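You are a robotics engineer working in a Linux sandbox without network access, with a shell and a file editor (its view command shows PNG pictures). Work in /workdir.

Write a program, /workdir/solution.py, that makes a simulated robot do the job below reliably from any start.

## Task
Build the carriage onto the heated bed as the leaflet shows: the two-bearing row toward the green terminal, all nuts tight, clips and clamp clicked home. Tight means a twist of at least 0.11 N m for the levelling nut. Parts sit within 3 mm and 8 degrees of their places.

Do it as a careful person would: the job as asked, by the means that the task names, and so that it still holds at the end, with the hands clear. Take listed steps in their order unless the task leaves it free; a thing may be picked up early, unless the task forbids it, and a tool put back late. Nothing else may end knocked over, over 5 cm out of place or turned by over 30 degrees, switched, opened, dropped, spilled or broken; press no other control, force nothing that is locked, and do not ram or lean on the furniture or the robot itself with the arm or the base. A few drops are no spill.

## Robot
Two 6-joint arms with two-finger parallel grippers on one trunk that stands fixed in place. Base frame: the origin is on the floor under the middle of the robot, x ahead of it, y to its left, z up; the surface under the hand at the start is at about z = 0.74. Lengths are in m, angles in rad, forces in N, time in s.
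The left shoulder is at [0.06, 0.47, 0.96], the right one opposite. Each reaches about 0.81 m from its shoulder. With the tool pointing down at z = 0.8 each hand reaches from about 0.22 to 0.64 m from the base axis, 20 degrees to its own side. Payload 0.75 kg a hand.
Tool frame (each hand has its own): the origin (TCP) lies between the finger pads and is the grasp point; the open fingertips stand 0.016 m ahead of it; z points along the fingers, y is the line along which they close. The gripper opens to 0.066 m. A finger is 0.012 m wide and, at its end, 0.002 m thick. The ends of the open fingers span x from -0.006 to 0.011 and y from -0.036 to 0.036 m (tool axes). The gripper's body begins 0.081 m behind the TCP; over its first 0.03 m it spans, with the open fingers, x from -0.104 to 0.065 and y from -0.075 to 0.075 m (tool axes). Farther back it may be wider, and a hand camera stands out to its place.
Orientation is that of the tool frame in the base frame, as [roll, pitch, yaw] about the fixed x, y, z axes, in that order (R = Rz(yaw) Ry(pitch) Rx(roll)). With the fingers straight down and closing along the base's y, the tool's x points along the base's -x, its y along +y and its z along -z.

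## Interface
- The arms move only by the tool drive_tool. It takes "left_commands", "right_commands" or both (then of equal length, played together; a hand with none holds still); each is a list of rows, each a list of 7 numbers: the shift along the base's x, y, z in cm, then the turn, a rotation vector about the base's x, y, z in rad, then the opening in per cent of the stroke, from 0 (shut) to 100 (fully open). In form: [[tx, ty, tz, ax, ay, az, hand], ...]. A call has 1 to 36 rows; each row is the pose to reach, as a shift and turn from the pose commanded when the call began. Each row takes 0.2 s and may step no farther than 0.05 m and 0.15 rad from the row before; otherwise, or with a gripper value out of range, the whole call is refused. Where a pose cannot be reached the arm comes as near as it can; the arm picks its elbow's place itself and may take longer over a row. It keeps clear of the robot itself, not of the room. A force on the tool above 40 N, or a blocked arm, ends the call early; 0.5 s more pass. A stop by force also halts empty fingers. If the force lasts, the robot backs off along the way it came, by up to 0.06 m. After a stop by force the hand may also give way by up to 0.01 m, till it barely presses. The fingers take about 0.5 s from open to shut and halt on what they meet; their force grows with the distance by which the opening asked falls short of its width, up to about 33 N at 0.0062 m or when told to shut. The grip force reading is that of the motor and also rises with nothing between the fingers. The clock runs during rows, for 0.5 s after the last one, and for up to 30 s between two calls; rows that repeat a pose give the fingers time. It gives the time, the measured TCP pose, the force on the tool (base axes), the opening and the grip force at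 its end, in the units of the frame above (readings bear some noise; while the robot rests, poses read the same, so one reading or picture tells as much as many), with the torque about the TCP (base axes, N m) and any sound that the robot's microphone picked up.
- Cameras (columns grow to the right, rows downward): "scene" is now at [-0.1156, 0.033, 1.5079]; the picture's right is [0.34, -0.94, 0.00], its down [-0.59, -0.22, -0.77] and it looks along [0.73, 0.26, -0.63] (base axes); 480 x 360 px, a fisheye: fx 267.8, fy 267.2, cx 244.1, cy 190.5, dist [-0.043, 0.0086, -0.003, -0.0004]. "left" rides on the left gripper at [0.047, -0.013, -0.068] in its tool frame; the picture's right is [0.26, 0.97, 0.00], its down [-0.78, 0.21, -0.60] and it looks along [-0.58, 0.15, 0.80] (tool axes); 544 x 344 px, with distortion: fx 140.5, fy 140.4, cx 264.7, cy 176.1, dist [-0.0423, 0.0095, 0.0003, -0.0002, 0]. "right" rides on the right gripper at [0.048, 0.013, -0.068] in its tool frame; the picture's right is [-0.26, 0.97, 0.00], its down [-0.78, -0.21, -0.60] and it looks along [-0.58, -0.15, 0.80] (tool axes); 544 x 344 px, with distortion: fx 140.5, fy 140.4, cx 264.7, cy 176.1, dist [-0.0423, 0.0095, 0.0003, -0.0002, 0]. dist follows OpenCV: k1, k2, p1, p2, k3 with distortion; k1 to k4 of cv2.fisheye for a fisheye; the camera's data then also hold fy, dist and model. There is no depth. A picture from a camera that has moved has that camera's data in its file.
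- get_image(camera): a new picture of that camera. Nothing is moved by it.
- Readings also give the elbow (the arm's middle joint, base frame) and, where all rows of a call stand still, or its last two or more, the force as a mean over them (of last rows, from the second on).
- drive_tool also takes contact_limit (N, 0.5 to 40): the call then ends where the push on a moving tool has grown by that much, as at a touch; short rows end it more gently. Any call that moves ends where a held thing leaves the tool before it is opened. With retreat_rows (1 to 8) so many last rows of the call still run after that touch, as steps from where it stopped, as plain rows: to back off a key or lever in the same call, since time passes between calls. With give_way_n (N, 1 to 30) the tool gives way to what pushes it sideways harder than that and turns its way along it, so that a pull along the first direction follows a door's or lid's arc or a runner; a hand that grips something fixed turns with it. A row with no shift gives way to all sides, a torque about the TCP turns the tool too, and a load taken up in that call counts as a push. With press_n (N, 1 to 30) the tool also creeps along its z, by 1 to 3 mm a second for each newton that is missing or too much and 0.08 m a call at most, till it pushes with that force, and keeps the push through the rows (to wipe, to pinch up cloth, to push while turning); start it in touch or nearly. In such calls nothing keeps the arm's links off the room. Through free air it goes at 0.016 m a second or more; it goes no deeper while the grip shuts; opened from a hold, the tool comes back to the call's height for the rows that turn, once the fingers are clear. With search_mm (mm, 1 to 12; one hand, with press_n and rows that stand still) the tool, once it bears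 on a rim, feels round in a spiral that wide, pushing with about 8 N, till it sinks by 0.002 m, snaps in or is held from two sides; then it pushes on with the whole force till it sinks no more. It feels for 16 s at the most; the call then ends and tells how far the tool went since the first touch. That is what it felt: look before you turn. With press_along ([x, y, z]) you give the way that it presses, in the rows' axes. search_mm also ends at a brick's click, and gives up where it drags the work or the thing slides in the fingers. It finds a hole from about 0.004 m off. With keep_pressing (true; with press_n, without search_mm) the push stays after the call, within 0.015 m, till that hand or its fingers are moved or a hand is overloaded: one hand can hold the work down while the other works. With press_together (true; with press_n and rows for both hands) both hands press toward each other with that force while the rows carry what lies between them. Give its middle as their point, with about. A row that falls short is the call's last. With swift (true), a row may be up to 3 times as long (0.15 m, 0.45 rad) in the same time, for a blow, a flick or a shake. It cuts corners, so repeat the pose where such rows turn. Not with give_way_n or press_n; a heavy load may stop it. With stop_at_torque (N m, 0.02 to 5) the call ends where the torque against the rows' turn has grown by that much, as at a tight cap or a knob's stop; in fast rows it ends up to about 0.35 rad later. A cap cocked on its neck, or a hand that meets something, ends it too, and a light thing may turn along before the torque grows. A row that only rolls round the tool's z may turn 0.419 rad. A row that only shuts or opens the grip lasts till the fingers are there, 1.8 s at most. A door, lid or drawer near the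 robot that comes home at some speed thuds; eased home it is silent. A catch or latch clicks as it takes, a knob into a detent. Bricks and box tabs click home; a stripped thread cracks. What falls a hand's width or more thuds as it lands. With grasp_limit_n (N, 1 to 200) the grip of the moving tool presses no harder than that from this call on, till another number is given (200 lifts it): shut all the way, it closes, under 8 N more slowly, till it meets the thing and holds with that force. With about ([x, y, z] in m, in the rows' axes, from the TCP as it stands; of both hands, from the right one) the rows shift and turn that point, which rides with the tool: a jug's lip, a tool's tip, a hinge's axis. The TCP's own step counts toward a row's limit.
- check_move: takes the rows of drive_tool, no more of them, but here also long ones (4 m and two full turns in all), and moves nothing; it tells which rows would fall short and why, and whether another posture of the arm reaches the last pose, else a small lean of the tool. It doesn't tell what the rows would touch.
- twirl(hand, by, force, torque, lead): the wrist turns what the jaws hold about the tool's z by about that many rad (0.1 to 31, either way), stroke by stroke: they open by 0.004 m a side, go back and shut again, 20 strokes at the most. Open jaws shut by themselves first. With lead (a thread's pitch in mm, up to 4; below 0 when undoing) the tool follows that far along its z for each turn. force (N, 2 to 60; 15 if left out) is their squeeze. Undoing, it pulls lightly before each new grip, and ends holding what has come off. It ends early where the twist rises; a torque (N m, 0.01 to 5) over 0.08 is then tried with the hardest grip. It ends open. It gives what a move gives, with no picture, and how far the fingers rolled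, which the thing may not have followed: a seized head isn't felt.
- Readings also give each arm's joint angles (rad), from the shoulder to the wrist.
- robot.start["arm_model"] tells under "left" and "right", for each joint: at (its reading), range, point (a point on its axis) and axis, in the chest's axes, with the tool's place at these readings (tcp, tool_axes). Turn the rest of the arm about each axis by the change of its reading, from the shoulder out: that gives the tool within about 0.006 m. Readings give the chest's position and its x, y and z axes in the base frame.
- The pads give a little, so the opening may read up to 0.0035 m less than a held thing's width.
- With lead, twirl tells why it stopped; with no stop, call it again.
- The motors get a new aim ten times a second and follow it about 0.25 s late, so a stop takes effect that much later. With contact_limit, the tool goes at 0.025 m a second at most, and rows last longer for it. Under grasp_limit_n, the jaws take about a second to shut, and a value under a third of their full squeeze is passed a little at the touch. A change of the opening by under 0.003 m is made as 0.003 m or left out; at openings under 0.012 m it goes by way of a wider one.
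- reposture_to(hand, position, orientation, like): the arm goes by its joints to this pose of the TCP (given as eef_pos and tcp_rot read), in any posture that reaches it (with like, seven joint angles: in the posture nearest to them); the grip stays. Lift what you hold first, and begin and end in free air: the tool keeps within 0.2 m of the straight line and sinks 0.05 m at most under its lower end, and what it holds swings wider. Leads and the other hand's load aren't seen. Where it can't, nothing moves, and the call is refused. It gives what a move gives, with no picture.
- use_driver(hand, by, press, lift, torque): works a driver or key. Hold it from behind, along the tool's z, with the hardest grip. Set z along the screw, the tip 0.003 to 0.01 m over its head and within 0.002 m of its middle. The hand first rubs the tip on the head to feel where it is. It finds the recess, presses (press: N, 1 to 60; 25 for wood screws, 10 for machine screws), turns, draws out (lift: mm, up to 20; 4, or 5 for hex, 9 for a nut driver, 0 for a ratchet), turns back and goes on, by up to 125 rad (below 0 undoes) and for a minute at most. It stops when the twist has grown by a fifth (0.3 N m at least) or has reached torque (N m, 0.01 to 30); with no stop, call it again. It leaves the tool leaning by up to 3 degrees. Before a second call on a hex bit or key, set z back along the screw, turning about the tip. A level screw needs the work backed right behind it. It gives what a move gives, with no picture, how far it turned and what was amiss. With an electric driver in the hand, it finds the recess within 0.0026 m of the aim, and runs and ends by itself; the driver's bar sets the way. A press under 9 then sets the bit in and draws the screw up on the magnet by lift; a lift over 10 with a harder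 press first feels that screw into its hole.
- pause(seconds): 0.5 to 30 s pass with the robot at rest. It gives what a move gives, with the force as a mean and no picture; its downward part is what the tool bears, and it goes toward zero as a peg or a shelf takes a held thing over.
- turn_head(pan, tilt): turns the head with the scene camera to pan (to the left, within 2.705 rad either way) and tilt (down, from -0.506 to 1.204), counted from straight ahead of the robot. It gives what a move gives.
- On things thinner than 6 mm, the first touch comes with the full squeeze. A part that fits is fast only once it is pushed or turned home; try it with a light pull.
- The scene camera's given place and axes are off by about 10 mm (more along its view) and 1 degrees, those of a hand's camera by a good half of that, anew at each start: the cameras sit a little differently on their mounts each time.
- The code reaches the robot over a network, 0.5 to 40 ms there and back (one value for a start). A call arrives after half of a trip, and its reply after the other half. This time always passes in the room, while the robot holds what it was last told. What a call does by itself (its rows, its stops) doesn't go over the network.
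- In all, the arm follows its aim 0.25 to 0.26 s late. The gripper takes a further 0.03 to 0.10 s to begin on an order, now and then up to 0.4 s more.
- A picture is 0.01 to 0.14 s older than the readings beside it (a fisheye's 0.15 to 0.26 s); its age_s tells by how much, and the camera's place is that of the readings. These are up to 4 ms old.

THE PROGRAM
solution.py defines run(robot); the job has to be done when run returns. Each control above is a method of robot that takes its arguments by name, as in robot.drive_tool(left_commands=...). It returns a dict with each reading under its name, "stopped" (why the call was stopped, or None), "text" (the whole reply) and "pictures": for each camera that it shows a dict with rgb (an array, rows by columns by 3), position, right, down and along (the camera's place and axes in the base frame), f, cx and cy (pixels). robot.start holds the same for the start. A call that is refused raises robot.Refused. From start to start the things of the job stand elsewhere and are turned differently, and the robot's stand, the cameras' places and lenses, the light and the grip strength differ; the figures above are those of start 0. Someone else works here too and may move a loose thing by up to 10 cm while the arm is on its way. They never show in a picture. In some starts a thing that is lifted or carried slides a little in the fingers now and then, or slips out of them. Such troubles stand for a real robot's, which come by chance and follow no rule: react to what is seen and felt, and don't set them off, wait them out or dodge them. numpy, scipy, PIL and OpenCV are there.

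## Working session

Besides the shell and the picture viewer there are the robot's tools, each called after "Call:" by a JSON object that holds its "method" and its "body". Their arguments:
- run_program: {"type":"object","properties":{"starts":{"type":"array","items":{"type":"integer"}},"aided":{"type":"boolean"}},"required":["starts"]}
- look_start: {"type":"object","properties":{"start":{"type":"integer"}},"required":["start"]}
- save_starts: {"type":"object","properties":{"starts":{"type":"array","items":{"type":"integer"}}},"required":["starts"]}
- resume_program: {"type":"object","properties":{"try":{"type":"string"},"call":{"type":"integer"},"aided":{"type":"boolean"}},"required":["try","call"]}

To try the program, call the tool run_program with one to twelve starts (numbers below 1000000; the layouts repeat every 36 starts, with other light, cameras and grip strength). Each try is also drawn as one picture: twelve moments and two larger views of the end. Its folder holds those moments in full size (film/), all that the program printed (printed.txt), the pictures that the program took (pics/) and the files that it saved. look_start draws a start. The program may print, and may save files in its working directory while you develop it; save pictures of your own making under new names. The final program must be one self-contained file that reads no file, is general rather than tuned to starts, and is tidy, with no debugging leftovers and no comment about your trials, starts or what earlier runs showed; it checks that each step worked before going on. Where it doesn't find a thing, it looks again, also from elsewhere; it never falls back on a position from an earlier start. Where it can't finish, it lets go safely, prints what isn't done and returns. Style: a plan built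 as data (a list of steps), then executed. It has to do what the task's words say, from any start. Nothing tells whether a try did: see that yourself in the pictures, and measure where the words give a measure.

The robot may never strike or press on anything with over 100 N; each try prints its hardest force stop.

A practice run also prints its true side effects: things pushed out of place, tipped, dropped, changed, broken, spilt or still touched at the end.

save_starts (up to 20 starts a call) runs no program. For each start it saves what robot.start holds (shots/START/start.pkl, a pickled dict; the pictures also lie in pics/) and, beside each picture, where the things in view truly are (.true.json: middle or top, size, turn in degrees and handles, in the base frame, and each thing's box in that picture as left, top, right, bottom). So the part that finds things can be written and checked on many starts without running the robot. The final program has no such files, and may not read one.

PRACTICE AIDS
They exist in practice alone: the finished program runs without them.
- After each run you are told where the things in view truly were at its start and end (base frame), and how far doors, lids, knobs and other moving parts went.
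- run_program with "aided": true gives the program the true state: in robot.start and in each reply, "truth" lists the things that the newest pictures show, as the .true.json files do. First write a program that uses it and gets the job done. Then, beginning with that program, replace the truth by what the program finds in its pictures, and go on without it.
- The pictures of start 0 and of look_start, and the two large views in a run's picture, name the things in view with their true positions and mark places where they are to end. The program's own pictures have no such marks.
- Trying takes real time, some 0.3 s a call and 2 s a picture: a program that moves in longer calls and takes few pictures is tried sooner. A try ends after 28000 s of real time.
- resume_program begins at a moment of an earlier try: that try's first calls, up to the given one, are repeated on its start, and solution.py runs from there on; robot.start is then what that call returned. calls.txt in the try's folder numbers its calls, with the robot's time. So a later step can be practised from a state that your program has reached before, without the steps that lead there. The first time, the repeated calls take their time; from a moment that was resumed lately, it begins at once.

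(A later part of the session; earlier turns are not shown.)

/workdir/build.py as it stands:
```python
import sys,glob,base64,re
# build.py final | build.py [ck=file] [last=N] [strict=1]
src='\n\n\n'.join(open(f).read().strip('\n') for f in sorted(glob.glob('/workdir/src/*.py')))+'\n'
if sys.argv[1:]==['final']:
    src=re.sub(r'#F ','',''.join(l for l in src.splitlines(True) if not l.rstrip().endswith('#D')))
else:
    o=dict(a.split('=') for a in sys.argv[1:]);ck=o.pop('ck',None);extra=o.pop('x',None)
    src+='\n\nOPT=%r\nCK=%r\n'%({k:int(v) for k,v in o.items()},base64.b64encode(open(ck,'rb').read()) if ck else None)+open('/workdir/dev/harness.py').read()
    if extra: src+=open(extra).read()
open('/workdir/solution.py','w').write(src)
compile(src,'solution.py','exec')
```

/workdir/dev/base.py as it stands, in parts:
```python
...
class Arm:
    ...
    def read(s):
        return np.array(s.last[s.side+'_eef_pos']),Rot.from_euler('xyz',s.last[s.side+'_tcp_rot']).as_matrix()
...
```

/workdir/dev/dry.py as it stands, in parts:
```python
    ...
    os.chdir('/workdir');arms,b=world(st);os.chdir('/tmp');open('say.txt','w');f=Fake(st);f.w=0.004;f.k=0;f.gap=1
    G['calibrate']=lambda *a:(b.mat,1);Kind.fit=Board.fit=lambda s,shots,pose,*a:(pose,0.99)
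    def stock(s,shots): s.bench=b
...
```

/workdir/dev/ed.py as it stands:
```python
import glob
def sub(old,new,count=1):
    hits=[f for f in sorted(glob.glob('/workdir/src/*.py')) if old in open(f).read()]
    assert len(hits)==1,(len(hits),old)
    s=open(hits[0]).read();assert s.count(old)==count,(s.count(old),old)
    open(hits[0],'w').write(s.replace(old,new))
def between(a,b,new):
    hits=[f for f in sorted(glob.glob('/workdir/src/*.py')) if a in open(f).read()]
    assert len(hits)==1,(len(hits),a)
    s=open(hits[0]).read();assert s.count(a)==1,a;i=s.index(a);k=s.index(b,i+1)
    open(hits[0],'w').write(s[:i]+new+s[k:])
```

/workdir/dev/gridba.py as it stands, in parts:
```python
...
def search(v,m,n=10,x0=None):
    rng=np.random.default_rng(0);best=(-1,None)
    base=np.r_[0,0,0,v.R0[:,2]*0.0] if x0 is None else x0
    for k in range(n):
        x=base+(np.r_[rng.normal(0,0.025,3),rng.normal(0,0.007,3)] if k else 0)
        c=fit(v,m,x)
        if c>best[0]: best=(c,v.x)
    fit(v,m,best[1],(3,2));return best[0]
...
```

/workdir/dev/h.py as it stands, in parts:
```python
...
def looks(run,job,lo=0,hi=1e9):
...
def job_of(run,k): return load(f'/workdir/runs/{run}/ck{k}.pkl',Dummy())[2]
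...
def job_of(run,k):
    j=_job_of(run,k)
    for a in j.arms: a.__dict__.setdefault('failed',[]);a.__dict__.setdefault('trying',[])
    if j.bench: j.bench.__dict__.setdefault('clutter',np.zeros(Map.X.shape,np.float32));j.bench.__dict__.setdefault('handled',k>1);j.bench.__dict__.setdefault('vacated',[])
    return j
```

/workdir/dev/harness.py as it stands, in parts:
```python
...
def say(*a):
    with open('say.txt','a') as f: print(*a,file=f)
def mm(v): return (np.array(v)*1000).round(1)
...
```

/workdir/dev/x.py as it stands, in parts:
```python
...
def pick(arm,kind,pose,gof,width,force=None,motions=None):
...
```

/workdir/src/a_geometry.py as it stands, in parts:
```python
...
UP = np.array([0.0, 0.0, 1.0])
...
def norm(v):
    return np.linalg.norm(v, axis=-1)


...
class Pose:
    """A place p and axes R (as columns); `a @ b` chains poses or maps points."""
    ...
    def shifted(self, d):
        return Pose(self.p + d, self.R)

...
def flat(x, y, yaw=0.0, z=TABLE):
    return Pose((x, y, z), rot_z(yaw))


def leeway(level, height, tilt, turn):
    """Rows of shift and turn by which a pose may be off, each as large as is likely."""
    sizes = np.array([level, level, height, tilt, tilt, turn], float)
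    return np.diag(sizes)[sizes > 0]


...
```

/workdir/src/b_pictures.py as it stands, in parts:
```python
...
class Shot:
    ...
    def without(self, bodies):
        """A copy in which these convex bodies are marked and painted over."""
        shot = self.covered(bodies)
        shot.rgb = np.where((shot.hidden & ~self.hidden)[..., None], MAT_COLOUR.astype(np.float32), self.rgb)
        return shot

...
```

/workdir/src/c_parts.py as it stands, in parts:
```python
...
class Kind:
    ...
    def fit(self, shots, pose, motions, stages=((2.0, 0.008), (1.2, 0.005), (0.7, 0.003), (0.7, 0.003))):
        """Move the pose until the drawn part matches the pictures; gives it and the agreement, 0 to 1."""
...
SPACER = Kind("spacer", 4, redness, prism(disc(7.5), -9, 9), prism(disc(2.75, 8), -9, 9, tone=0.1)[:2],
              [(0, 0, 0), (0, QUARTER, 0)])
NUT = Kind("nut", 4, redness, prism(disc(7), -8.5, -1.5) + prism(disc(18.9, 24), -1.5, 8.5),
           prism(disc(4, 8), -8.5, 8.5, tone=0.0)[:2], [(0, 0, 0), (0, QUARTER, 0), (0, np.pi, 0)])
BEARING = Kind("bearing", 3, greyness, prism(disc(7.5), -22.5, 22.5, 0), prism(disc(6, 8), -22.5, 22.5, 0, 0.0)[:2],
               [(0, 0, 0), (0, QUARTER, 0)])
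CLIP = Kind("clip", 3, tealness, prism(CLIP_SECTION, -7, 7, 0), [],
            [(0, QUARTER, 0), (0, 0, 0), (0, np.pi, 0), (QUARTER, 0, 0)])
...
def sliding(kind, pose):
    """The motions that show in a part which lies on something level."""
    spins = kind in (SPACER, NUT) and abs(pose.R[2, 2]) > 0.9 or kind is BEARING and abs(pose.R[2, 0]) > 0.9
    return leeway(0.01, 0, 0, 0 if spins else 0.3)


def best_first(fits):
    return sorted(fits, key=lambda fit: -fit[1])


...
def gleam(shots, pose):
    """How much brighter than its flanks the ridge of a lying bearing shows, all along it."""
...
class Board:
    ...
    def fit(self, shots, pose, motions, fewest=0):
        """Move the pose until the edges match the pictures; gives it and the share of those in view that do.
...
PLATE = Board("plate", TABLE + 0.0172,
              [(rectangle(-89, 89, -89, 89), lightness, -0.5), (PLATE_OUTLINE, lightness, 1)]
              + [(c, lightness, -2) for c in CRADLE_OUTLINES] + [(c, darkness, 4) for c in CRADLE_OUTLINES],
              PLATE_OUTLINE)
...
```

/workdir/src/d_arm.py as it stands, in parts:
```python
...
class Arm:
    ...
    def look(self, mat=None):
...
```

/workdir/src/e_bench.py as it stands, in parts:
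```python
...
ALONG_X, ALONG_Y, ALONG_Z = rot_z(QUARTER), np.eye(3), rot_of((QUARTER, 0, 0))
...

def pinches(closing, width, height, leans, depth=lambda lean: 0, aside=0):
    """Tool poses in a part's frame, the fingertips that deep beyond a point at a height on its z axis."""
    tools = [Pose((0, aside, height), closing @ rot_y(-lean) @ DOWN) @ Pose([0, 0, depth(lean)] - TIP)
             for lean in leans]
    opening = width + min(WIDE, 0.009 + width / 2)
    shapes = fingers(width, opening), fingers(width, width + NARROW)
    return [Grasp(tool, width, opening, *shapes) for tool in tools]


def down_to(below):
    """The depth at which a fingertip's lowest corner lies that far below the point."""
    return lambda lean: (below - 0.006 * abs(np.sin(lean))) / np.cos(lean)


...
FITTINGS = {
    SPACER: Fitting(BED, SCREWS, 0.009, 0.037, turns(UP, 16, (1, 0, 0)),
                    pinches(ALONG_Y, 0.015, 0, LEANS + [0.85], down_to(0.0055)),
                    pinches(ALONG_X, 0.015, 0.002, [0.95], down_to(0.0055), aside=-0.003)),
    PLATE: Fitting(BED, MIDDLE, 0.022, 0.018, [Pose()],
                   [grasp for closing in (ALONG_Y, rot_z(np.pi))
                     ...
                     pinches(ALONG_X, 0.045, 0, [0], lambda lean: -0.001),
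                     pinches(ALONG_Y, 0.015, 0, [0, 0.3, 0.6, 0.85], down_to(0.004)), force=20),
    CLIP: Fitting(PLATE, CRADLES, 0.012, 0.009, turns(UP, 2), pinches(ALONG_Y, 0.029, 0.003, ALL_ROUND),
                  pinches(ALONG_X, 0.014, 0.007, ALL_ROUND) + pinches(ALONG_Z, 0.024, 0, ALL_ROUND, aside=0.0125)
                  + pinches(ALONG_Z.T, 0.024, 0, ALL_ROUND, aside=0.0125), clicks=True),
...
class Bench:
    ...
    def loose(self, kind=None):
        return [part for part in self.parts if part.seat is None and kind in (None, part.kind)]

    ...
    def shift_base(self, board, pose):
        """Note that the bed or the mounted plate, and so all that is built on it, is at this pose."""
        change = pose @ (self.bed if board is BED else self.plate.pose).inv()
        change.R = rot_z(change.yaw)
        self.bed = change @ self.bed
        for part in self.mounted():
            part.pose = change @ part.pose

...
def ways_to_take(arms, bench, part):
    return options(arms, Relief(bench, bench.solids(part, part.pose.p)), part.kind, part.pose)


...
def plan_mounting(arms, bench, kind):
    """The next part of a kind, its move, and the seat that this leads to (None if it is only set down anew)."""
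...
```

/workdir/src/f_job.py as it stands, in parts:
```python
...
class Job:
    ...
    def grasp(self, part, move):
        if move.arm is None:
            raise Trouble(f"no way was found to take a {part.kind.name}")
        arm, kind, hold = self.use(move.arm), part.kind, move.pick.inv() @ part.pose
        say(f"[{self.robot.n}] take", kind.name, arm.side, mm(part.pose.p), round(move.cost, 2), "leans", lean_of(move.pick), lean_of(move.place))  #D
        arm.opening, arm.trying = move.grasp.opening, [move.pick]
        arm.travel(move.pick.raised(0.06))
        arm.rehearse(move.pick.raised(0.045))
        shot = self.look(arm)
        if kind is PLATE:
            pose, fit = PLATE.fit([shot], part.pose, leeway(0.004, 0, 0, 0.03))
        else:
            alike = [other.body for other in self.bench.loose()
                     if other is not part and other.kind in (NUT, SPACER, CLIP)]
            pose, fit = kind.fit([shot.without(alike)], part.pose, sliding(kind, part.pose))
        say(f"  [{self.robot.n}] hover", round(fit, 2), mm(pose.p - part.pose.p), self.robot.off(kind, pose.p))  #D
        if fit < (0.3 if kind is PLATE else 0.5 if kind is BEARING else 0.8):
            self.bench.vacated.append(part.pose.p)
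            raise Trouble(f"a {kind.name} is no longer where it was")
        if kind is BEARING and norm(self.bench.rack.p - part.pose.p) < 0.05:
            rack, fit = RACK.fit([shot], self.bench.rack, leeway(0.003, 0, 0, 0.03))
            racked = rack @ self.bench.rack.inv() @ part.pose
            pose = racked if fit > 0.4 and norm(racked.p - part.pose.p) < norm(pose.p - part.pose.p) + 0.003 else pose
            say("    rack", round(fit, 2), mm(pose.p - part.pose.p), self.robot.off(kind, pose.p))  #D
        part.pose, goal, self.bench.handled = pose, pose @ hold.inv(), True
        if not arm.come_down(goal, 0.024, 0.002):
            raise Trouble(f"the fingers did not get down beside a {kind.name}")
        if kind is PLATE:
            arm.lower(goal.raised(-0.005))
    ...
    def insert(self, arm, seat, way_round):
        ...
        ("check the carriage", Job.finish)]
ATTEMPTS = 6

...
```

View /workdir/runs/065_start174/film.png

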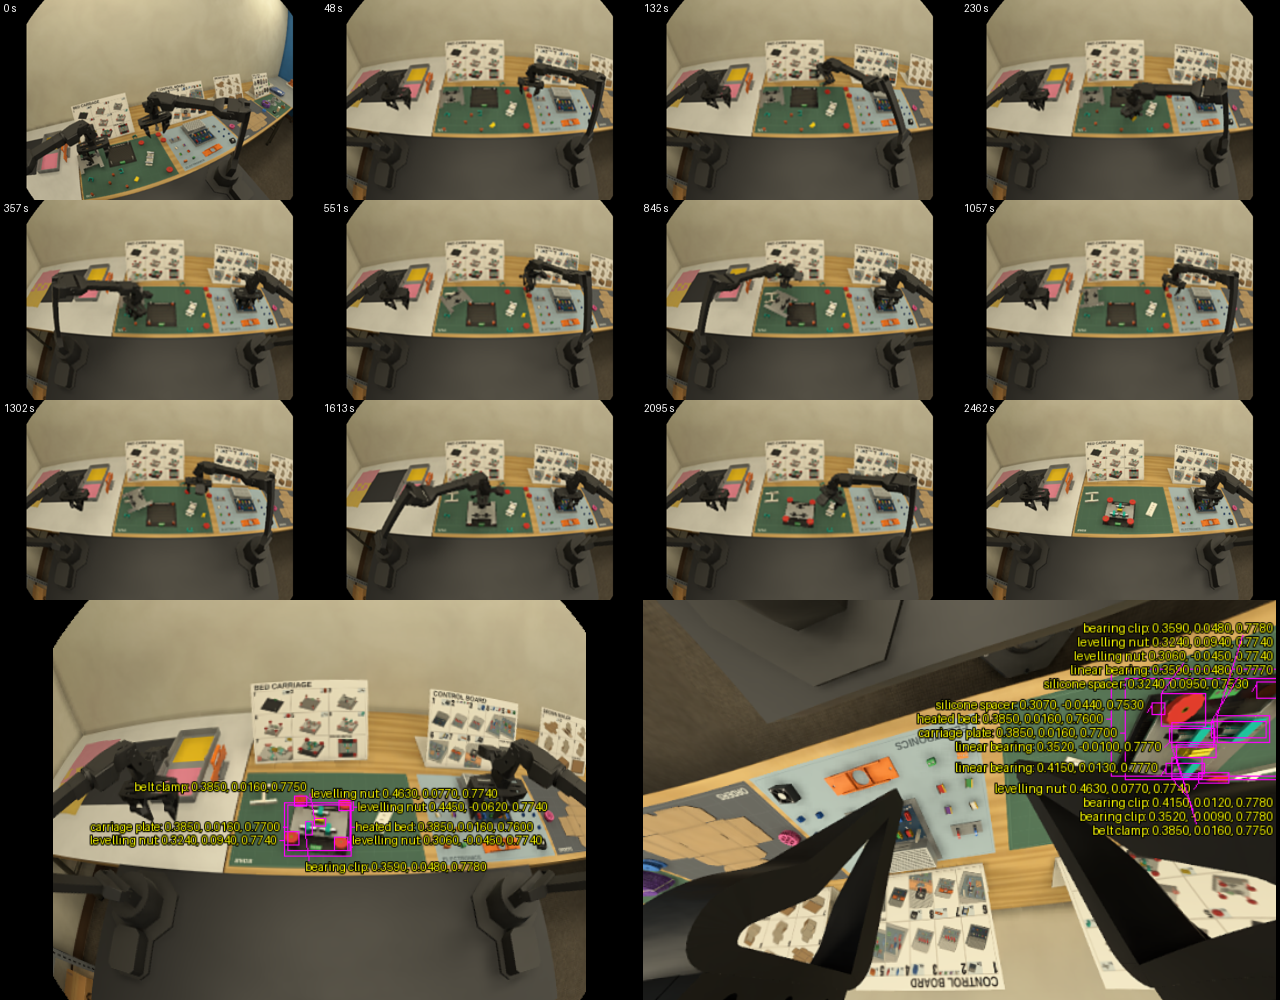

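```bash
cd /workdir && python3 - <<'EOF'
import glob,re
n=0
for f in sorted(glob.glob('runs/04[69]_*/say.txt')+glob.glob('runs/05[0348]_*/say.txt')):
    L=open(f).read().splitlines()
    for i,l in enumerate(L):
        if ' take plate' in l:
            n+=1
            k=i+1
            while k<len(L) and not re.search(r'TROUBLE|seated|set down|take ',L[k]): k+=1
            end=L[k] if k<len(L) else ''
            touch=[x for x in L[i:k] if ' touch ' in x];hold=[x for x in L[i:k] if ' hold ' in x];hov=[x for x in L[i:k] if ' hover ' in x]
            print(f[5:-8].ljust(13),l.split('plate')[1].split('[')[0].strip()[0],l.split('leans')[1],'|',hov[0].split('T')[-1][:11] if hov else '','|',re.sub(r'\s+',' ',touch[0].split('miss')[1]) if touch else '','|',re.sub(r'\s+',' ',hold[0].split('plate')[1])[:34] if hold else '','|',end[:90] if 'TROUBLE' in end else '')
print(n)
EOF
```

```text
046_start18   l  -0.1 -0.1 | [0 0 5] |  [-1.2 0.2 0.6] 0.6 F [-2.6 0.7 6.8] w 0.0148 |  0.75 [ 0.2 -0.9 -1.1] w 0.0044 T[ | 
046_start22   l  -0.1 -0.1 | [-2  2  5] |  [-1.4 1. 0. ] 0.7 F [-1.9 1. 8.5] w 0.0159 |  0.93 [-0.1 -0.5 -0.6] w 0.0045 T[ | 
046_start23   l  -0.0 -0.0 | [-5 -3  5] |  [-1.1 0.6 0.5] 0.2 F [-1.5 -1.1 10.1] w 0.016 |  0.83 [-0.4 0.8 -1. ] w 0.0047 T[- | 
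046_start24   l  -0.1 -0.1 | [ 0 -4  5] |  [ 0.2 -0.2 0.4] 0.1 F [-9. 2.4 8.5] w 0.0148 |  0.86 [ 0.1 0.2 -1.1] w 0.0044 T[- | 
046_start25   l  -0.1 -0.1 | [-1  1  5] |  [0.6 1. 0.1] 0.5 F [-1.3 0.3 9.1] w 0.0151 |  | TROUBLE [438] put on the plate: stopped in row 5 (left hand): the held thing left the tool
046_start25   l  -0.1 -0.1 | [-1  0  5] |  [ 0.9 -0.6 0.4] 0.4 F [-4.2 0.6 7.5] w 0.0146 |  0.92 [ 0.6 -0.2 -1. ] w 0.0044 T[ | 
046_start26   l  -0.0 -0.0 | [4 1 5] |  [-1.2 -0.1 0.6] 0.4 F [ 1.3 -1.1 8.9] w 0.0144 |  0.77 [ 0.1 -0.5 -0.4] w 0.0046 T[ | 
046_start27   l  -0.0 -0.0 | [1 4 5] |  [-2.2 -0.6 0. ] 0.4 F [-1.3 0.4 7.8] w 0.0149 |  0.4 [-2.5 -1.4 0.2] w 0.0047 T[6  | 
046_start28   l  -0.1 -0.1 | [-2 -1  5] |  [-0.4 0.1 0. ] 0.4 F [-1.9 0.4 11.8] w 0.0148 |  0.87 [ 0.1 -0.6 -0.7] w 0.0043 T[ | 
046_start7    l  -0.0 -0.0 | [5 0 5] |  [-0.9 0.7 0.4] 0.1 F [-3.1 0.9 6.7] w 0.0148 |  0.76 [-0.1 -0.7 -0.5] w 0.0044 T[ | 
046_start8    l  -0.1 -0.1 | [ 0 -5  5] |  [-0.5 -0.6 0.2] 0.4 F [-1.4 0.7 9.6] w 0.0152 |  0.83 [ 0.4 -0.3 -0.4] w 0.0046 T[ | 
046_start9    l  -0.1 -0.1 | [-5  3  5] |  [-0.6 -0.4 0.4] 0.1 F [-6.5 1.5 9.8] w 0.0151 |  0.69 [ 0.3 -0.2 0.1] w 0.0044 T[- | 
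049_start29   l  -0.1 -0.1 | [ 0 -4  5] |  [-0.2 0.1 1.1] 0.2 F [-5.8 1.6 8.1] w 0.0152 |  0.79 [-0.2 -0.1 -2.8] w 0.0046 T[ | 
049_start31   l  -0.1 -0.1 | [3 0 5] |  [-0.6 0.5 0.6] 0.4 F [-1.1 0.4 9.1] w 0.0152 |  0.76 [-0.3 -0.9 -0.6] w 0.0045 T[ | 
049_start32   l  -0.1 -0.1 | [0 1 5] |  [ 0.1 -0.5 0.4] 0.2 F [-6.2 1.7 11.6] w 0.0154 |  0.73 [-0.1 -0.1 -0.8] w 0.0046 T[ | 
049_start33   l  -0.1 -0.1 | [-4  8  5] |  [-0.4 0.3 0.1] 0.5 F [-2.9 1. 7.3] w 0.0151 |  0.79 [-0.3 -0.4 -0.1] w 0.0043 T[ | 
049_start34   l  -0.1 -0.1 | [ 6 -5  5] |  [-0.2 -0.7 1.2] 0.4 F [-3.1 1.1 10. ] w 0.0146 |  0.71 [-0.1 0.6 -1.3] w 0.0046 T[  | 
049_start35   l  -0.1 -0.1 | [  5 -11    |  [-0.3 -0.5 0.5] 0.3 F [-5.3 1.6 7.6] w 0.0153 |  | TROUBLE [313] put on the plate: stopped in row 5 (left hand): the held thing left the tool
049_start35   l  -0.1 -0.1 | [  5 -11    |  [-0.8 0.4 0.8] 0.3 F [-9.8 4.5 7.5] w 0.0149 |  0.69 [-0.5 0. -1.3] w 0.0045 T[ 2 | 
049_start40   l  -0.1 -0.1 | [ 5 -2  5] |  [-0.3 -0.9 0.8] 0.2 F [-3.2 0.8 9.1] w 0.0151 |  0.6 [ 0.2 0.8 -0.8] w 0.0045 T[ 4 | 
049_start42   l  -0.5 -0.5 | [2 0 5] |  [ 0.3 -0.2 -0.1] 0.4 F [-14.7 7.7 5.1] w 0.0148 |  0.86 [-0.2 -1.1 -0.8] w 0.0046 T[ | 
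049_start47   l  -0.1 -0.1 | [-8 -4  5] |  [-0.8 -0.3 0.8] 0.2 F [ 0.7 -0.3 8.2] w 0.015 |  0.75 [ 0.3 -1.3 -1. ] w 0.0045 T[ | 
049_start51   l  -0.1 -0.1 | [-2 -2  5] |  [-0.9 -1. 0.4] 0.2 F [ 0.1 -0.4 7.6] w 0.0149 |  0.81 [ 0.3 -0.7 -1.3] w 0.0046 T[ | 
049_start56   l  -0.1 -0.1 | [ 1 -1  5] |  [ 0.6 -0.8 0.8] 0.3 F [-4.4 2.5 9.2] w 0.0152 |  0.81 [ 0.3 -0.8 -1.2] w 0.0045 T[ | 
049_start60   l  -0.1 -0.1 | [ 0 -5  5] |  [0.1 0.6 0.3] 0.1 F [-8. 2.4 8.3] w 0.0154 |  1.0 [ 0.5 0. -1.1] w 0.0045 T[-2  | 
050_start72   l  -0.1 -0.1 | [-3 -2  5] |  [-0.5 0.2 0.6] 0.4 F [-2.1 -0.3 9.6] w 0.0151 |  0.92 [-0.2 -0.7 -0.7] w 0.0045 T[ | 
050_start73   l  -0.1 -0.1 | [-1  4  5] |  [-0.4 1.3 0.4] 0.2 F [-5. 1.3 9.1] w 0.0152 |  1.0 [ 0.1 -0.7 -0.9] w 0.0047 T[0 | 
050_start74   l  -0.1 -0.1 | [-3  0  5] |  [-0.6 1. 0.5] 0.2 F [-0.9 0. 6.6] w 0.0154 |  0.75 [ 0.2 -0.7 -0. ] w 0.0044 T[ | 
050_start75   l  -0.1 -0.1 | [-2  3  5] |  [-0.9 1.6 0.4] 0.3 F [ 1.5 -0.8 7.4] w 0.0151 |  0.92 [ 0.5 0.1 -1.2] w 0.0045 T[- | 
050_start77   l  -0.1 -0.1 | [-3 -5  5] |  [ 0.4 -1.7 0.3] 0.2 F [-4.9 2.4 11.6] w 0.0148 |  0.92 [ 0.5 -0.4 -1.3] w 0.0045 T[ | 
050_start79   l  -0.0 -0.0 | [ 4 -1  5] |  [ 0.3 -0.4 0.7] 0.3 F [-1.9 0.4 7.8] w 0.0154 |  0.93 [ 0.4 -0.1 -1.1] w 0.0045 T[ | 
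050_start80   l  -0.1 -0.1 | [ 0 -4  5] |  [-0.5 1.4 0.5] 0.7 F [ 0.8 -0.1 9.1] w 0.0149 |  0.83 [-0.2 -1.2 -0.3] w 0.0046 T[ | 
050_start81   l  -0.1 -0.1 | [-4  3  5] |  [-0.1 -1.1 0.5] 0.2 F [-1.2 0.7 5.9] w 0.0154 |  0.58 [ 0.4 0.2 -0.4] w 0.0046 T[- | 
050_start82   l  -0.1 -0.1 | [5 2 5] |  [-0.8 0.4 -0.1] 0.6 F [-0.7 -1.2 4.7] w 0.0153 |  0.92 [-0.7 -0.4 -1.3] w 0.0045 T[ | 
050_start84   l  -0.1 -0.1 | [3 0 5] |  [-1.2 -0.1 0.4] 0.7 F [-2.4 1.6 10.1] w 0.0154 |  0.92 [ 0.9 0.1 -1.1] w 0.0045 T[4 | 
050_start85   l  -0.1 -0.1 | [3 3 5] |  [-1.3 -0.8 0.7] 0.4 F [-4.1 1.3 8.3] w 0.0148 |  0.67 [-0.6 -1.1 -2.6] w 0.0046 T[ | 
050_start95   l  -0.1 -0.1 | [-4 -2  5] |  [0.1 1.7 0.4] 0.2 F [-7.9 4. 8.8] w 0.0143 |  0.93 [ 0. -0.3 -0.9] w 0.0046 T[- | 
053_start122  l  -0.1 -0.1 | [-2  0  5] |  [-0.6 -0.3 0.2] 0.5 F [-1.9 0.6 7.2] w 0.0157 |  0.73 [ 0. -0.8 -0.4] w 0.0045 T[- | 
053_start124  l  -0.1 -0.1 | [4 0 5] |  [-1.2 0. 0.5] 0.2 F [ 0.3 -0.9 9.8] w 0.0151 |  0.76 [-0. -1.7 -1.2] w 0.0046 T[3 | 
053_start125  l  -0.3 -0.3 | [-2  3  5] |  [-0.3 -0.7 0.7] 0.2 F [-4.5 2.5 6.6] w 0.0152 |  0.92 [-0.2 -1.2 -1.3] w 0.0044 T[ | 
053_start126  l  -0.1 -0.1 | [-1  0  5] |  [-0.1 -0.3 0.5] 0.3 F [-4. 1.3 9.1] w 0.0154 |  0.92 [ 0.3 -0.3 -0.6] w 0.0045 T[ | 
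053_start127  l  -0.1 -0.1 | [3 0 5] |  [-0.6 1. 0.3] 0.7 F [-0.6 -0.6 7.9] w 0.0154 |  0.77 [ 0.1 0.5 -1. ] w 0.0044 T[3 | 
053_start129  l  -0.4 -0.4 | [-1 -1  5] |  [0.2 0.1 0.1] 0.3 F [-9.5 5.4 7.9] w 0.0152 |  0.92 [-0.1 -1.7 -0.3] w 0.0045 T[ | 
053_start130  l  -0.1 -0.1 | [-2  2  5] |  [-0.7 0.1 0.3] 0.4 F [-2.1 0. 7.8] w 0.0158 |  0.93 [ 0.2 -0.5 -0.9] w 0.0045 T[ | 
053_start135  l  -0.0 -0.0 | [1 5 5] |  [ 0.2 -0.4 0.4] 0.4 F [-3. 2.4 8.7] w 0.0151 |  0.38 [-0.7 0. -0.3] w 0.0044 T[4  | 
053_start136  l  -0.1 -0.1 | [-2  0  5] |  [-1.2 0.2 0.4] 0.3 F [-1.5 0.7 10.4] w 0.0151 |  | TROUBLE [282] put on the plate: stopped in row 5 (left hand): the held thing left the tool
053_start136  l  -0.1 -0.1 | [-2 -1  5] |  [ 0.1 -1. 0.4] 0.2 F [-4.8 2.6 11.8] w 0.0148 |  0.93 [ 0.2 -1.1 -0.3] w 0.0046 T[ | 
053_start138  l  -0.1 -0.1 | [-6  6  5] |  [-0.4 0.2 0.5] 0.3 F [-3.8 1.1 8.9] w 0.0147 |  0.69 [0.9 0.6 0.7] w 0.0045 T[-4  | 
054_start133  l  -0.1 -0.1 | [0 1 5] |  [-0.5 -0. 0.4] 0.3 F [-6.4 1.9 8.9] w 0.0151 |  0.92 [ 0.2 -0.4 -0.8] w 0.0047 T[ | 
054_start134  l  -0.1 -0.1 | [4 1 5] |  [-0.8 0.9 0.2] 0.1 F [-3.9 1.6 7.6] w 0.0147 |  0.8 [ 0.2 -0.5 -1.1] w 0.0045 T[4 | 
054_start144  l  -0.0 -0.0 | [-3 -3  5] |  [0.7 0.2 0.6] 0.4 F [-6.4 1. 9.3] w 0.0149 |  0.92 [ 0.1 -0.5 -0.4] w 0.0045 T[ | 
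054_start145  l  -0.1 -0.1 | [0 5 5] |  [ 0. -0.9 0. ] 0.5 F [-1.8 1.5 8.4] w 0.0155 |  0.87 [ 0.3 -1.1 -0.2] w 0.0044 T[ | 
054_start146  l  -0.1 -0.1 | [-2  0  5] |  [ 0.1 -0. 0.2] 0.5 F [-1.1 -0.1 7.8] w 0.0158 |  0.75 [-0. -1.3 -0.7] w 0.0046 T[- | 
054_start147  l  -0.0 -0.0 | [-2  3  5] |  [-0.5 0.1 0.5] 0.3 F [-4.2 1.1 8.2] w 0.0146 |  0.75 [ 0.4 -0.1 -1. ] w 0.0046 T[ | 
054_start148  l  -0.1 -0.1 | [ 5 -2  5] |  [0.1 0.8 0.9] 0.2 F [-3.3 1.2 8.7] w 0.0144 |  0.62 [ 0.5 1. -0.5] w 0.0046 T[ 3 | 
054_start149  l  -0.0 -0.0 | [-3 -5  5] |  [0.9 0.6 0.3] 0.3 F [ 0.2 -0.6 7.4] w 0.0152 |  0.8 [ 0.2 -0.1 -1.2] w 0.0046 T[- | 
054_start150  l  -0.5 -0.5 | [ 2 -1  5] |  |  | TROUBLE [269] put on the plate: the fingers did not get down beside a plate
054_start150  l  0.6 0.6 | [ 2 -2  5] |  [-2.2 1.6 0.2] 0.7 F [ 9. -4.3 1.6] w 0.0154 |  0.56 [ 0.1 -1.1 -0.1] w 0.0046 T[ | 
054_start151  l  -0.1 -0.1 | [ 5 -1  5] |  [0.1 1.2 0.4] 0.4 F [ 0.4 -0.8 6.2] w 0.0153 |  0.9 [ 0.2 -1. -1.2] w 0.0046 T[5  | 
054_start152  l  -0.1 -0.1 | [ 0 -5  5] |  [-0.8 0.9 -0. ] 0.4 F [-1.9 0.1 8.1] w 0.0145 |  | TROUBLE [349] put on the plate: stopped in row 14 (left hand): the held thing left the too
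054_start152  r  -0.1 -0.1 | [-1 -4  5] |  [ 0.4 -0.5 1.1] 0.1 F [-7.7 -9.9 9. ] w 0.0152 |  0.93 [ 0.3 0.6 -1.7] w 0.0046 T[- | TROUBLE [933] put on the plate: a plate did not go onto its seat
054_start153  l  -0.1 -0.1 | [-4  3  5] |  [-0.2 0.1 0.6] 0.2 F [-1.5 0. 9.9] w 0.0152 |  0.86 [-0.1 0.5 -0.7] w 0.0044 T[- | 
058_start154  l  -0.1 -0.1 | [5 1 5] |  [-2. 0.2 -0.3] 0.5 F [-4.6 1.6 8.1] w 0.0153 |  0.92 [-1.1 -0.2 -1. ] w 0.0045 T[ | 
058_start155  l  -0.1 -0.1 | [-9 -2  5] |  [-0.1 0.6 0.1] 0.2 F [-9.5 4.1 8.9] w 0.0144 |  0.92 [-0.8 -0.2 0.8] w 0.0044 T[- | 
058_start156  l  -0.1 -0.1 | [3 0 5] |  [-1.1 -0.1 1.1] 0.2 F [-0.4 -0.2 12. ] w 0.0151 |  0.75 [ 1.5 0.3 -1.3] w 0.0046 T[3 | 
058_start157  l  -0.1 -0.1 | [3 4 5] |  [-0.1 0.6 0.5] 0.1 F [-6.7 2.7 6.3] w 0.0154 |  | TROUBLE [279] put on the plate: stopped in row 11 (left hand): the held thing left the too
058_start157  l  0.09 -0.1 | [3 5 4]t11 |  [-0.2 1.1 0.9] 0.3 F [ 2.1 -1.4 9.2] w 0.0145 |  | 
058_start157  l  -0.0 -0.0 | [3 5 5] |  [ 0.6 -0.4 0.9] 0.4 F [-3.9 1. 8.3] w 0.0154 |  0.79 [-0.2 0.8 -1.3] w 0.0046 T[4 | 
058_start158  l  -0.1 -0.1 | [-2  0  5] |  [ 0.2 0.9 -0. ] 0.2 F [-9.8 4. 9. ] w 0.0147 |  0.87 [ 0.4 -1. -1. ] w 0.0045 T[- | 
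058_start159  l  -0.1 -0.1 | [-2 -2  5] |  [-1.4 0.5 -0.1] 0.4 F [-0.3 -0.3 8. ] w 0.015 |  0.93 [ 0.4 -1.3 -1.2] w 0.0045 T[ | 
058_start160  l  -0.1 -0.1 | [3 1 5] |  [-0.6 -0.9 0.6] 0.4 F [ 1.3 -0.7 9.3] w 0.0155 |  0.71 [-0.2 -0.8 -0.2] w 0.0044 T[ | 
058_start161  l  -0.3 -0.3 | [-2  4  5] |  [1. 1.5 0.4] 0.2 F [-13.6 6.9 7.8] w 0.0154 |  0.89 [ 0.1 -1.4 -0.3] w 0.0046 T[ | 
058_start162  l  -0.1 -0.1 | [0 1 5] |  [-0.5 -0. 0. ] 0.4 F [-5.2 1.8 12. ] w 0.0152 |  1.0 [ 0.3 -0.7 -0.2] w 0.0045 T[- | 
058_start163  l  -0.1 -0.1 | [4 1 5] |  [-0.5 -0.1 0.7] 0.4 F [-0.8 -0.8 8.5] w 0.0151 |  0.92 [ 0.2 -0.2 -1.2] w 0.0046 T[ | 
058_start164  l  -0.1 -0.1 | [0 0 5] |  [-1.5 -0.9 0.5] 0.4 F [-0.4 -0.7 8.5] w 0.0147 |  0.82 [ 0.4 -0.8 -1. ] w 0.0045 T[ | 
058_start165  l  -0.4 -0.4 | [ 0 -2  5] |  [-2.6 1.7 0.9] 0.9 F [-7.6 2. 4.9] w 0.015 |  0.92 [-0.1 -2.6 -1.2] w 0.0044 T[ | 
76
```

```bash
cd /workdir && python3 - <<'EOF'
import sys;sys.path.insert(0,'dev')
from ed import *
sub('''def pinches(closing, width, height, leans, depth=lambda lean: 0, aside=0):
    """Tool poses in a part's frame, the fingertips that deep beyond a point at a height on its z axis."""
    tools = [Pose((0, aside, height), closing''','''def pinches(closing, width, height, leans, depth=lambda lean: 0, along=0, aside=0):
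    """Tool poses in a part's frame, the fingertips that deep beyond the point (along, aside, height)."""
    tools = [Pose((along, aside, height), closing''')
sub('''                     pinches(ALONG_Y, 0.015, 0, [0, 0.3, 0.6, 0.85], down_to(0.004)), force=20),''','''                     pinches(ALONG_Y, 0.015, 0, [0, 0.3, 0.6, 0.85], down_to(0.004))
                     + pinches(ALONG_Y, 0.015, 0, [0, 0.3, -0.3], down_to(0.004), along=0.017)
                     + pinches(ALONG_Y, 0.015, 0, [0, 0.3, -0.3], down_to(0.004), along=-0.017), force=20),''')
sub('ATTEMPTS = 6','ATTEMPTS = 8')
EOF
cat > /tmp/s2.py <<'EOF'
exec(open('/workdir/dev/h.py').read())
j=job_of('049_start60',16);b=j.bench
for name,pose in (('as run',b.plate.pose),('168',flat(0.408,0.008,np.radians(-15),b.plate.pose.p[2])),('worse',flat(0.408,0.0,np.radians(-15),b.plate.pose.p[2]))):
    b.shift_base(PLATE,pose)
    for p in b.loose(BEARING):
        others=[o for o in b.loose(BEARING) if o is not p]
        keep=b.parts;b.parts=[o for o in b.parts if o not in others]
        w=ways_to_take(j.arms,b,p)
        t0=time.time()
        try:
            part,mv,seat=plan_mounting(j.arms,b,BEARING);r=(round(mv.cost,2),seat,FITTINGS[BEARING].grasps.index(mv.grasp) if 0 else [i for i,g in enumerate(FITTINGS[BEARING].grasps) if g is mv.grasp],mm(mv.pick.p),mm(mv.place.p))
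        except Trouble as e: r=e
        b.parts=keep
        print(name,mm(p.pose.p),{(a.side[0],n):round(c,2) for (a,n),(c,t) in w.items()},r,round(time.time()-t0))
EOF
python3 /tmp/s2.py
cat > /tmp/s3.py <<'EOF'
exec(open('/workdir/dev/h.py').read())
j=job_of('064_start158',18);b=j.bench
sh=looks('064_start158',j,722,726);print(sh.keys())
s=list(sh.values())[-1];p=b.loose(BEARING)[0]
print(mm(p.pose.p),p.pose.R.round(2),[(t['centre'],t['yaw']) for t in s.truth if 'linear' in t['name']])
for d in (0,-0.003,0.003,-0.005,0.005,-0.01,0.01):
    st=p.pose.shifted(d*np.cross(UP,p.pose.R[:,0]));q,f=BEARING.fit([s],st,sliding(BEARING,st));print(d,mm(q.p),round(f,2),np.degrees(q.yaw).round(),gleam([s,s],q))
EOF
python3 /tmp/s3.py
```

```text
as run [ 509.2 -132.1  752. ] {('r', 0): 0.0, ('r', 5): 0.24, ('r', 6): 0.29, ('r', 7): 0.89, ('r', 8): 0.24, ('r', 9): 0.13, ('r', 10): 0.57} (0.08, 0, [0], array([ 506.2, -131.7,  769. ]), array([379.3,  53.4, 792.6])) 0
as run [ 469.4 -127.6  752. ] {('r', 0): 0.0, ('r', 5): 0.24, ('r', 6): 0.29, ('r', 7): 0.79, ('r', 8): 0.24, ('r', 9): 0.13, ('r', 10): 0.48} (0.08, 0, [0], array([ 466.4, -127.3,  769. ]), array([379.3,  53.4, 792.6])) 0
168 [ 509.2 -132.1  752. ] {('r', 0): 0.0, ('r', 5): 0.24, ('r', 6): 0.29, ('r', 7): 0.89, ('r', 8): 0.24, ('r', 9): 0.13, ('r', 10): 0.57} (0.09, 1, [0], array([ 506.2, -131.7,  769. ]), array([442.3,  20.3, 791.1])) 0
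168 [ 469.4 -127.6  752. ] {('r', 5): 0.24, ('r', 6): 0.29, ('r', 7): 0.8, ('r', 8): 0.24, ('r', 9): 0.13, ('r', 10): 0.48} (1.37, None, [9], array([ 467.4, -145.7,  765.9]), array([ 388.2, -170. ,  761.4])) 1
worse [ 509.2 -132.1  752. ] {('r', 0): 0.0, ('r', 5): 0.24, ('r', 6): 0.29, ('r', 7): 0.89, ('r', 8): 0.24, ('r', 9): 0.13, ('r', 10): 0.57} (0.09, 1, [0], array([ 506.2, -131.7,  769. ]), array([442.3,  12.3, 791.1])) 0
worse [ 469.4 -127.6  752. ] {('r', 5): 0.24, ('r', 6): 0.29, ('r', 7): 0.8, ('r', 8): 0.24, ('r', 9): 0.13, ('r', 10): 0.54} (1.36, None, [9], array([ 467.4, -145.7,  765.9]), array([ 388.2, -170. ,  761.4])) 1
dict_keys([722, 725])
[ 509.4 -210.4  747.5] [[ 0.5  -0.8   0.33]
 [ 0.87  0.46 -0.19]
 [-0.    0.38  0.92]] [([0.337, -0.008, 0.777], -176.0), ([0.506, -0.209, 0.748], -29.0), ([0.394, 0.025, 0.777], 4.0)]
0 [ 509.7 -211.2  747.5] 0.79 60.0 92.55224
-0.003 [ 509.6 -211.1  747.5] 0.81 60.0 99.995186
0.003 [ 505.3 -208.6  747.5] 0.97 60.0 187.31299
-0.005 [ 513.5 -213.1  747.5] 0.39 61.0 0.9127197
0.005 [ 505.3 -208.6  747.5] 0.96 60.0 186.26028
-0.01 [ 514.3 -213.4  747.5] 0.3 60.0 0.0
0.01 [ 502.8 -206.9  747.5] 0.96 60.0 150.34885
```

```bash
cd /workdir && python3 - <<'EOF'
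import sys;sys.path.insert(0,'dev')
from ed import *
sub('''                     + pinches(ALONG_Y, 0.015, 0, [0, 0.3, -0.3], down_to(0.004), along=0.017)
                     + pinches(ALONG_Y, 0.015, 0, [0, 0.3, -0.3], down_to(0.004), along=-0.017), force=20),''','''                     + pinches(ALONG_Y, 0.015, 0, [0, 0.3, -0.3], down_to(0.004), along=0.017), force=20),''')
between('''        shot = self.look(arm)
        if kind is PLATE:''','''        say(f"  [{self.robot.n}] hover"''','''        shot, in_rack = self.look(arm), kind is BEARING and norm(self.bench.rack.p - part.pose.p) < 0.05
        if kind is PLATE:
            pose, fit = PLATE.fit([shot], part.pose, leeway(0.004, 0, 0, 0.03))
        else:
            alike = [other.body for other in self.bench.loose()
                     if other is not part and other.kind in (NUT, SPACER, CLIP)]
            rolls = (0, -0.003, 0.003) if kind is BEARING and not in_rack else [0]
            guesses = [part.pose.shifted(roll * np.cross(UP, part.pose.R[:, 0])) for roll in rolls]
            pose, fit = best_first(kind.fit([shot.without(alike)], guess, sliding(kind, guess)) for guess in guesses)[0]
''')
sub('''        if kind is BEARING and norm(self.bench.rack.p - part.pose.p) < 0.05:
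''','''        if in_rack:
''')
EOF
cat > dev/x_side.py <<'EOF'

_wt=ways_to_take
def ways_to_take(arms,bench,part):
    w=_wt(arms,bench,part)
    return {k:v for k,v in w.items() if k[1]} if part.kind is BEARING and norm(bench.rack.p-part.pose.p)<0.05 else w
EOF
python3 /tmp/s2.py; python3 build.py ck=runs/058_start158/ck17.pkl last=19 x=dev/x_side.py
```

```text
as run [ 509.2 -132.1  752. ] {('r', 0): 0.0, ('r', 5): 0.24, ('r', 6): 0.29, ('r', 7): 0.89} (0.08, 0, [0], array([ 506.2, -131.7,  769. ]), array([379.3,  53.4, 792.6])) 0
as run [ 469.4 -127.6  752. ] {('r', 0): 0.0, ('r', 5): 0.24, ('r', 6): 0.29, ('r', 7): 0.79} (0.08, 0, [0], array([ 466.4, -127.3,  769. ]), array([379.3,  53.4, 792.6])) 0
168 [ 509.2 -132.1  752. ] {('r', 0): 0.0, ('r', 5): 0.24, ('r', 6): 0.29, ('r', 7): 0.89} (0.09, 1, [0], array([ 506.2, -131.7,  769. ]), array([442.3,  20.3, 791.1])) 0
168 [ 469.4 -127.6  752. ] {('r', 5): 0.24, ('r', 6): 0.29, ('r', 7): 0.8} (1.43, None, [5], array([ 467.2, -147.5,  764. ]), array([ 390. , -170. ,  759.5])) 1
worse [ 509.2 -132.1  752. ] {('r', 0): 0.0, ('r', 5): 0.24, ('r', 6): 0.29, ('r', 7): 0.89} (0.09, 1, [0], array([ 506.2, -131.7,  769. ]), array([442.3,  12.3, 791.1])) 0
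worse [ 469.4 -127.6  752. ] {('r', 5): 0.24, ('r', 6): 0.29, ('r', 7): 0.8} (1.42, None, [5], array([ 467.2, -147.5,  764. ]), array([ 390. , -170. ,  759.5])) 1
```

Call:
{"method": "resume_program", "body": {"try": "058_start158", "call": 605, "aided": true}}

```text
start 158: the program ran to its end; ended at 1116 s after 56 calls; force stops 0; side effects: none; picture: runs/067_start158/film.png
truly, at the start (base frame, m): heated bed middle [0.559, -0.021, 0.76], turned -82.0 degrees; carriage plate middle [0.553, 0.191, 0.762], turned -94.0 degrees; silicone spacer middle [0.416, 0.092, 0.749], turned 112.0 degrees; silicone spacer middle [0.306, 0.181, 0.749], turned 58.0 degrees; silicone spacer middle [0.369, 0.005, 0.749], turned -61.0 degrees; silicone spacer middle [0.33, 0.051, 0.749], turned -29.0 degrees; linear bearing middle [0.326, -0.22, 0.752], turned -174.0 degrees; linear bearing middle [0.366, -0.217, 0.752], turned -174.0 degrees; linear bearing middle [0.406, -0.213, 0.752], turned -174.0 degrees; levelling nut middle [0.589, -0.276, 0.748], turned -30.0 degrees; levelling nut middle [0.632, -0.357, 0.748], turned 98.0 degrees; levelling nut middle [0.342, -0.081, 0.748], turned 171.0 degrees; levelling nut middle [0.579, -0.178, 0.748], turned -161.0 degrees; bearing clip middle [0.463, -0.282, 0.747], turned -64.0 degrees; bearing clip middle [0.443, -0.156, 0.747], turned 108.0 degrees; bearing clip middle [0.354, -0.312, 0.747], turned 10.0 degrees
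truly, at the end (base frame, m): heated bed middle [0.367, -0.007, 0.76], turned -86.0 degrees; carriage plate middle [0.367, -0.006, 0.77], turned -86.0 degrees; silicone spacer middle [0.292, 0.059, 0.753], turned 95.0 degrees; silicone spacer middle [0.303, -0.081, 0.753], turned -162.0 degrees; silicone spacer middle [0.442, -0.071, 0.753], turned -11.0 degrees; silicone spacer middle [0.432, 0.068, 0.753], turned -114.0 degrees; linear bearing middle [0.337, -0.007, 0.777], turned -176.0 degrees; linear bearing middle [0.394, 0.025, 0.777], turned 5.0 degrees; linear bearing middle [0.399, -0.032, 0.777], turned 5.0 degrees; levelling nut middle [0.442, -0.071, 0.774], turned 15.0 degrees; levelling nut middle [0.292, 0.058, 0.774], turned 127.0 degrees; levelling nut middle [0.432, 0.068, 0.774], turned -1.0 degrees; levelling nut middle [0.303, -0.082, 0.774], turned -3.0 degrees; bearing clip middle [0.463, -0.282, 0.747], turned -64.0 degrees; bearing clip middle [0.443, -0.156, 0.747], turned 108.0 degrees; bearing clip middle [0.354, -0.312, 0.747], turned 10.0 degrees
```

```bash
cd /workdir && cut -c1-150 runs/067_start158/say.txt
```

```text
== 17 lay in bearing 2 call 605 t 0 real 0
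[605] take bearing right [ 366.  -215.3  752. ] 1.26 leans -0.3 -0.3
  [608] hover 0.89 [-1.1 -1.1  0. ] T[-1 -2  0]t90
    rack 0.79 [-1.6 -1.2  0. ] T[ 0 -1  0]t90
  [609] down r miss [1.9 1.5 1.2] 0.7 F [-2.4 -3.8  2.7] w 0.0302
  [610] down r miss [-2.  -2.2 -1.2] 0.3 F [-3.8 -6.2  2.4] w 0.0302
  [611] down r miss [-0.5  0.1  0.1] 0.3 F [-4.7 -5.6  4. ] w 0.0302
  [616] set down r miss [-1.6  0.4 -1.1] 0.2 F [-6.  -2.7  1.6] w 0.0139
[617] take bearing right [ 511.6 -210.4  747.5] 0.07 leans -0.0 -0.2
  [620] hover 0.96 [2.5 2.5 0. ] T[-2 -3  0]t90
  [621] down r miss [ 0.5 -0.5 -0.6] 0.1 F [ 2.  -0.9  2. ] w 0.0598
  [628] base plate 1.2 [28  8] 0.69 [-1.2 -0.4  0. ] 0.17 T[-1 -1  5]
  [631] tap [0. 0.] h 5.7 xy [-0.5  2.6] F 7.0 G[2 4 6] t89 y8
  [632] tap [ 0.2 -1.6] h 1.2 xy [-2.2 -0.4] F 2.2 G[0 1 1] t90 y5
  [634] seated bearing 0.83 [-0.7 -0.5  0. ] G[-1  0  1] t90 y5
== 18 lay in bearing 3 call 634 t 1064 real 69
[634] take bearing right [ 405.8 -211.7  752. ] 1.56 leans -0.3 -0.3
  [637] hover 0.9 [-0.5 -1.   0. ] T[ 0 -1  0]t90
    rack 0.88 [-0.3 -0.9  0. ] T[-1 -1  0]t90
  [638] down r miss [-0.2 -1.5 -1.5] 0.7 F [1.  0.4 3.2] w 0.0301
  [639] down r miss [1.5 0.5 0.8] 0.4 F [-6.2 -6.3  2.3] w 0.0301
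  [644] set down r miss [ 0.5 -0.1 -0.2] 0.1 F [-11.9  -5.7   2.9] w 0.0139
[645] take bearing right [ 509.5 -209.9  747.5] 0.37 leans -0.0 -0.2
  [648] hover 0.96 [-0.1 -0.2  0. ] T[ 0 -1  0]t90
  [649] down r miss [ 1.1 -0.2  0.5] 0.3 F [-0.3  0.3  2.2] w 0.0598
  [656] base plate 1.2 [19 18] 0.79 [0.  0.6 0. ] 0.0 T[-1 -1  5]
  [659] tap [0. 0.] h 0.9 xy [0.5 0.9] F 1.5 G[0 3 1] t90 y5
  [661] seated bearing 0.8 [-0.7  1.2  0. ] G[0 3 1] t90 y5
== 19 click home clip 1 call 661 t 1116 real 130
END call 661 t 1116 real 130
```

```bash
cd /workdir && sed -i 's/lambda s,shots,pose,\*a:(pose,0.99)/lambda s,shots,pose,*a,**k:(pose,0.99)/' dev/dry.py && (timeout 400 python3 dev/dry.py 24 > /tmp/d1 2>&1 &) ; timeout 400 python3 dev/dry.py 171 2>&1 | tail -4; sleep 5; cat /tmp/d1; python3 build.py last=1
```

```text
171 The carriage is built.
   sim s 975 joint routes 3 gap 0.058
24 The carriage is built.
   sim s 990 joint routes 2 gap 0.044
```

Call:
{"method": "run_program", "body": {"starts": [171], "aided": true}}

```text
start 171: the program ran to its end; ended at 128 s after 82 calls; force stops 0; side effects: none; picture: runs/068_start171/film.png
truly, at the start (base frame, m): heated bed middle [0.478, -0.066, 0.76], turned -88.0 degrees; carriage plate middle [0.512, 0.148, 0.762], turned -93.0 degrees; silicone spacer middle [0.29, 0.108, 0.749], turned -97.0 degrees; silicone spacer middle [0.386, 0.173, 0.749], turned -115.0 degrees; silicone spacer middle [0.353, -0.022, 0.749], turned 127.0 degrees; silicone spacer middle [0.366, 0.133, 0.749], turned 70.0 degrees; linear bearing middle [0.314, -0.286, 0.752], turned 163.0 degrees; linear bearing middle [0.352, -0.298, 0.752], turned 163.0 degrees; linear bearing middle [0.391, -0.309, 0.752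], turned 163.0 degrees; levelling nut middle [0.285, -0.145, 0.748], turned -113.0 degrees; levelling nut middle [0.511, -0.359, 0.748], turned -87.0 degrees; levelling nut middle [0.469, -0.238, 0.748], turned -85.0 degrees; levelling nut middle [0.451, -0.373, 0.748], turned 12.0 degrees; bearing clip middle [0.292, 0.012, 0.747], turned -26.0 degrees; bearing clip middle [0.356, -0.221, 0.747], turned 100.0 degrees; belt clamp middle [0.294, -0.055, 0.746], turned -61.0 degrees
truly, at the end (base frame, m): heated bed middle [0.478, -0.066, 0.76], turned -88.0 degrees; carriage plate middle [0.512, 0.148, 0.762], turned -93.0 degrees; silicone spacer middle [0.29, 0.108, 0.749], turned -97.0 degrees; silicone spacer middle [0.386, 0.173, 0.749], turned -115.0 degrees; silicone spacer middle [0.353, -0.022, 0.749], turned 127.0 degrees; linear bearing middle [0.314, -0.286, 0.752], turned 163.0 degrees; linear bearing middle [0.352, -0.298, 0.752], turned 163.0 degrees; linear bearing middle [0.391, -0.309, 0.752], turned 163.0 degrees; levelling nut middle [0.285, -0.145, 0.748], turned -113.0 degrees; levelling nut middle [0.511, -0.359, 0.748], turned -87.0 degrees; levelling nut middle [0.469, -0.238, 0.748], turned -85.0 degrees; levelling nut middle [0.451, -0.373, 0.748], turned 12.0 degrees; bearing clip middle [0.292, 0.012, 0.747], turned -26.0 degrees; bearing clip middle [0.356, -0.221, 0.747], turned 100.0 degrees; belt clamp middle [0.294, -0.055, 0.746], turned -61.0 degrees; white stepper driver middle [0.43, -0.425, 0.746], turned -78.0 degrees
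```

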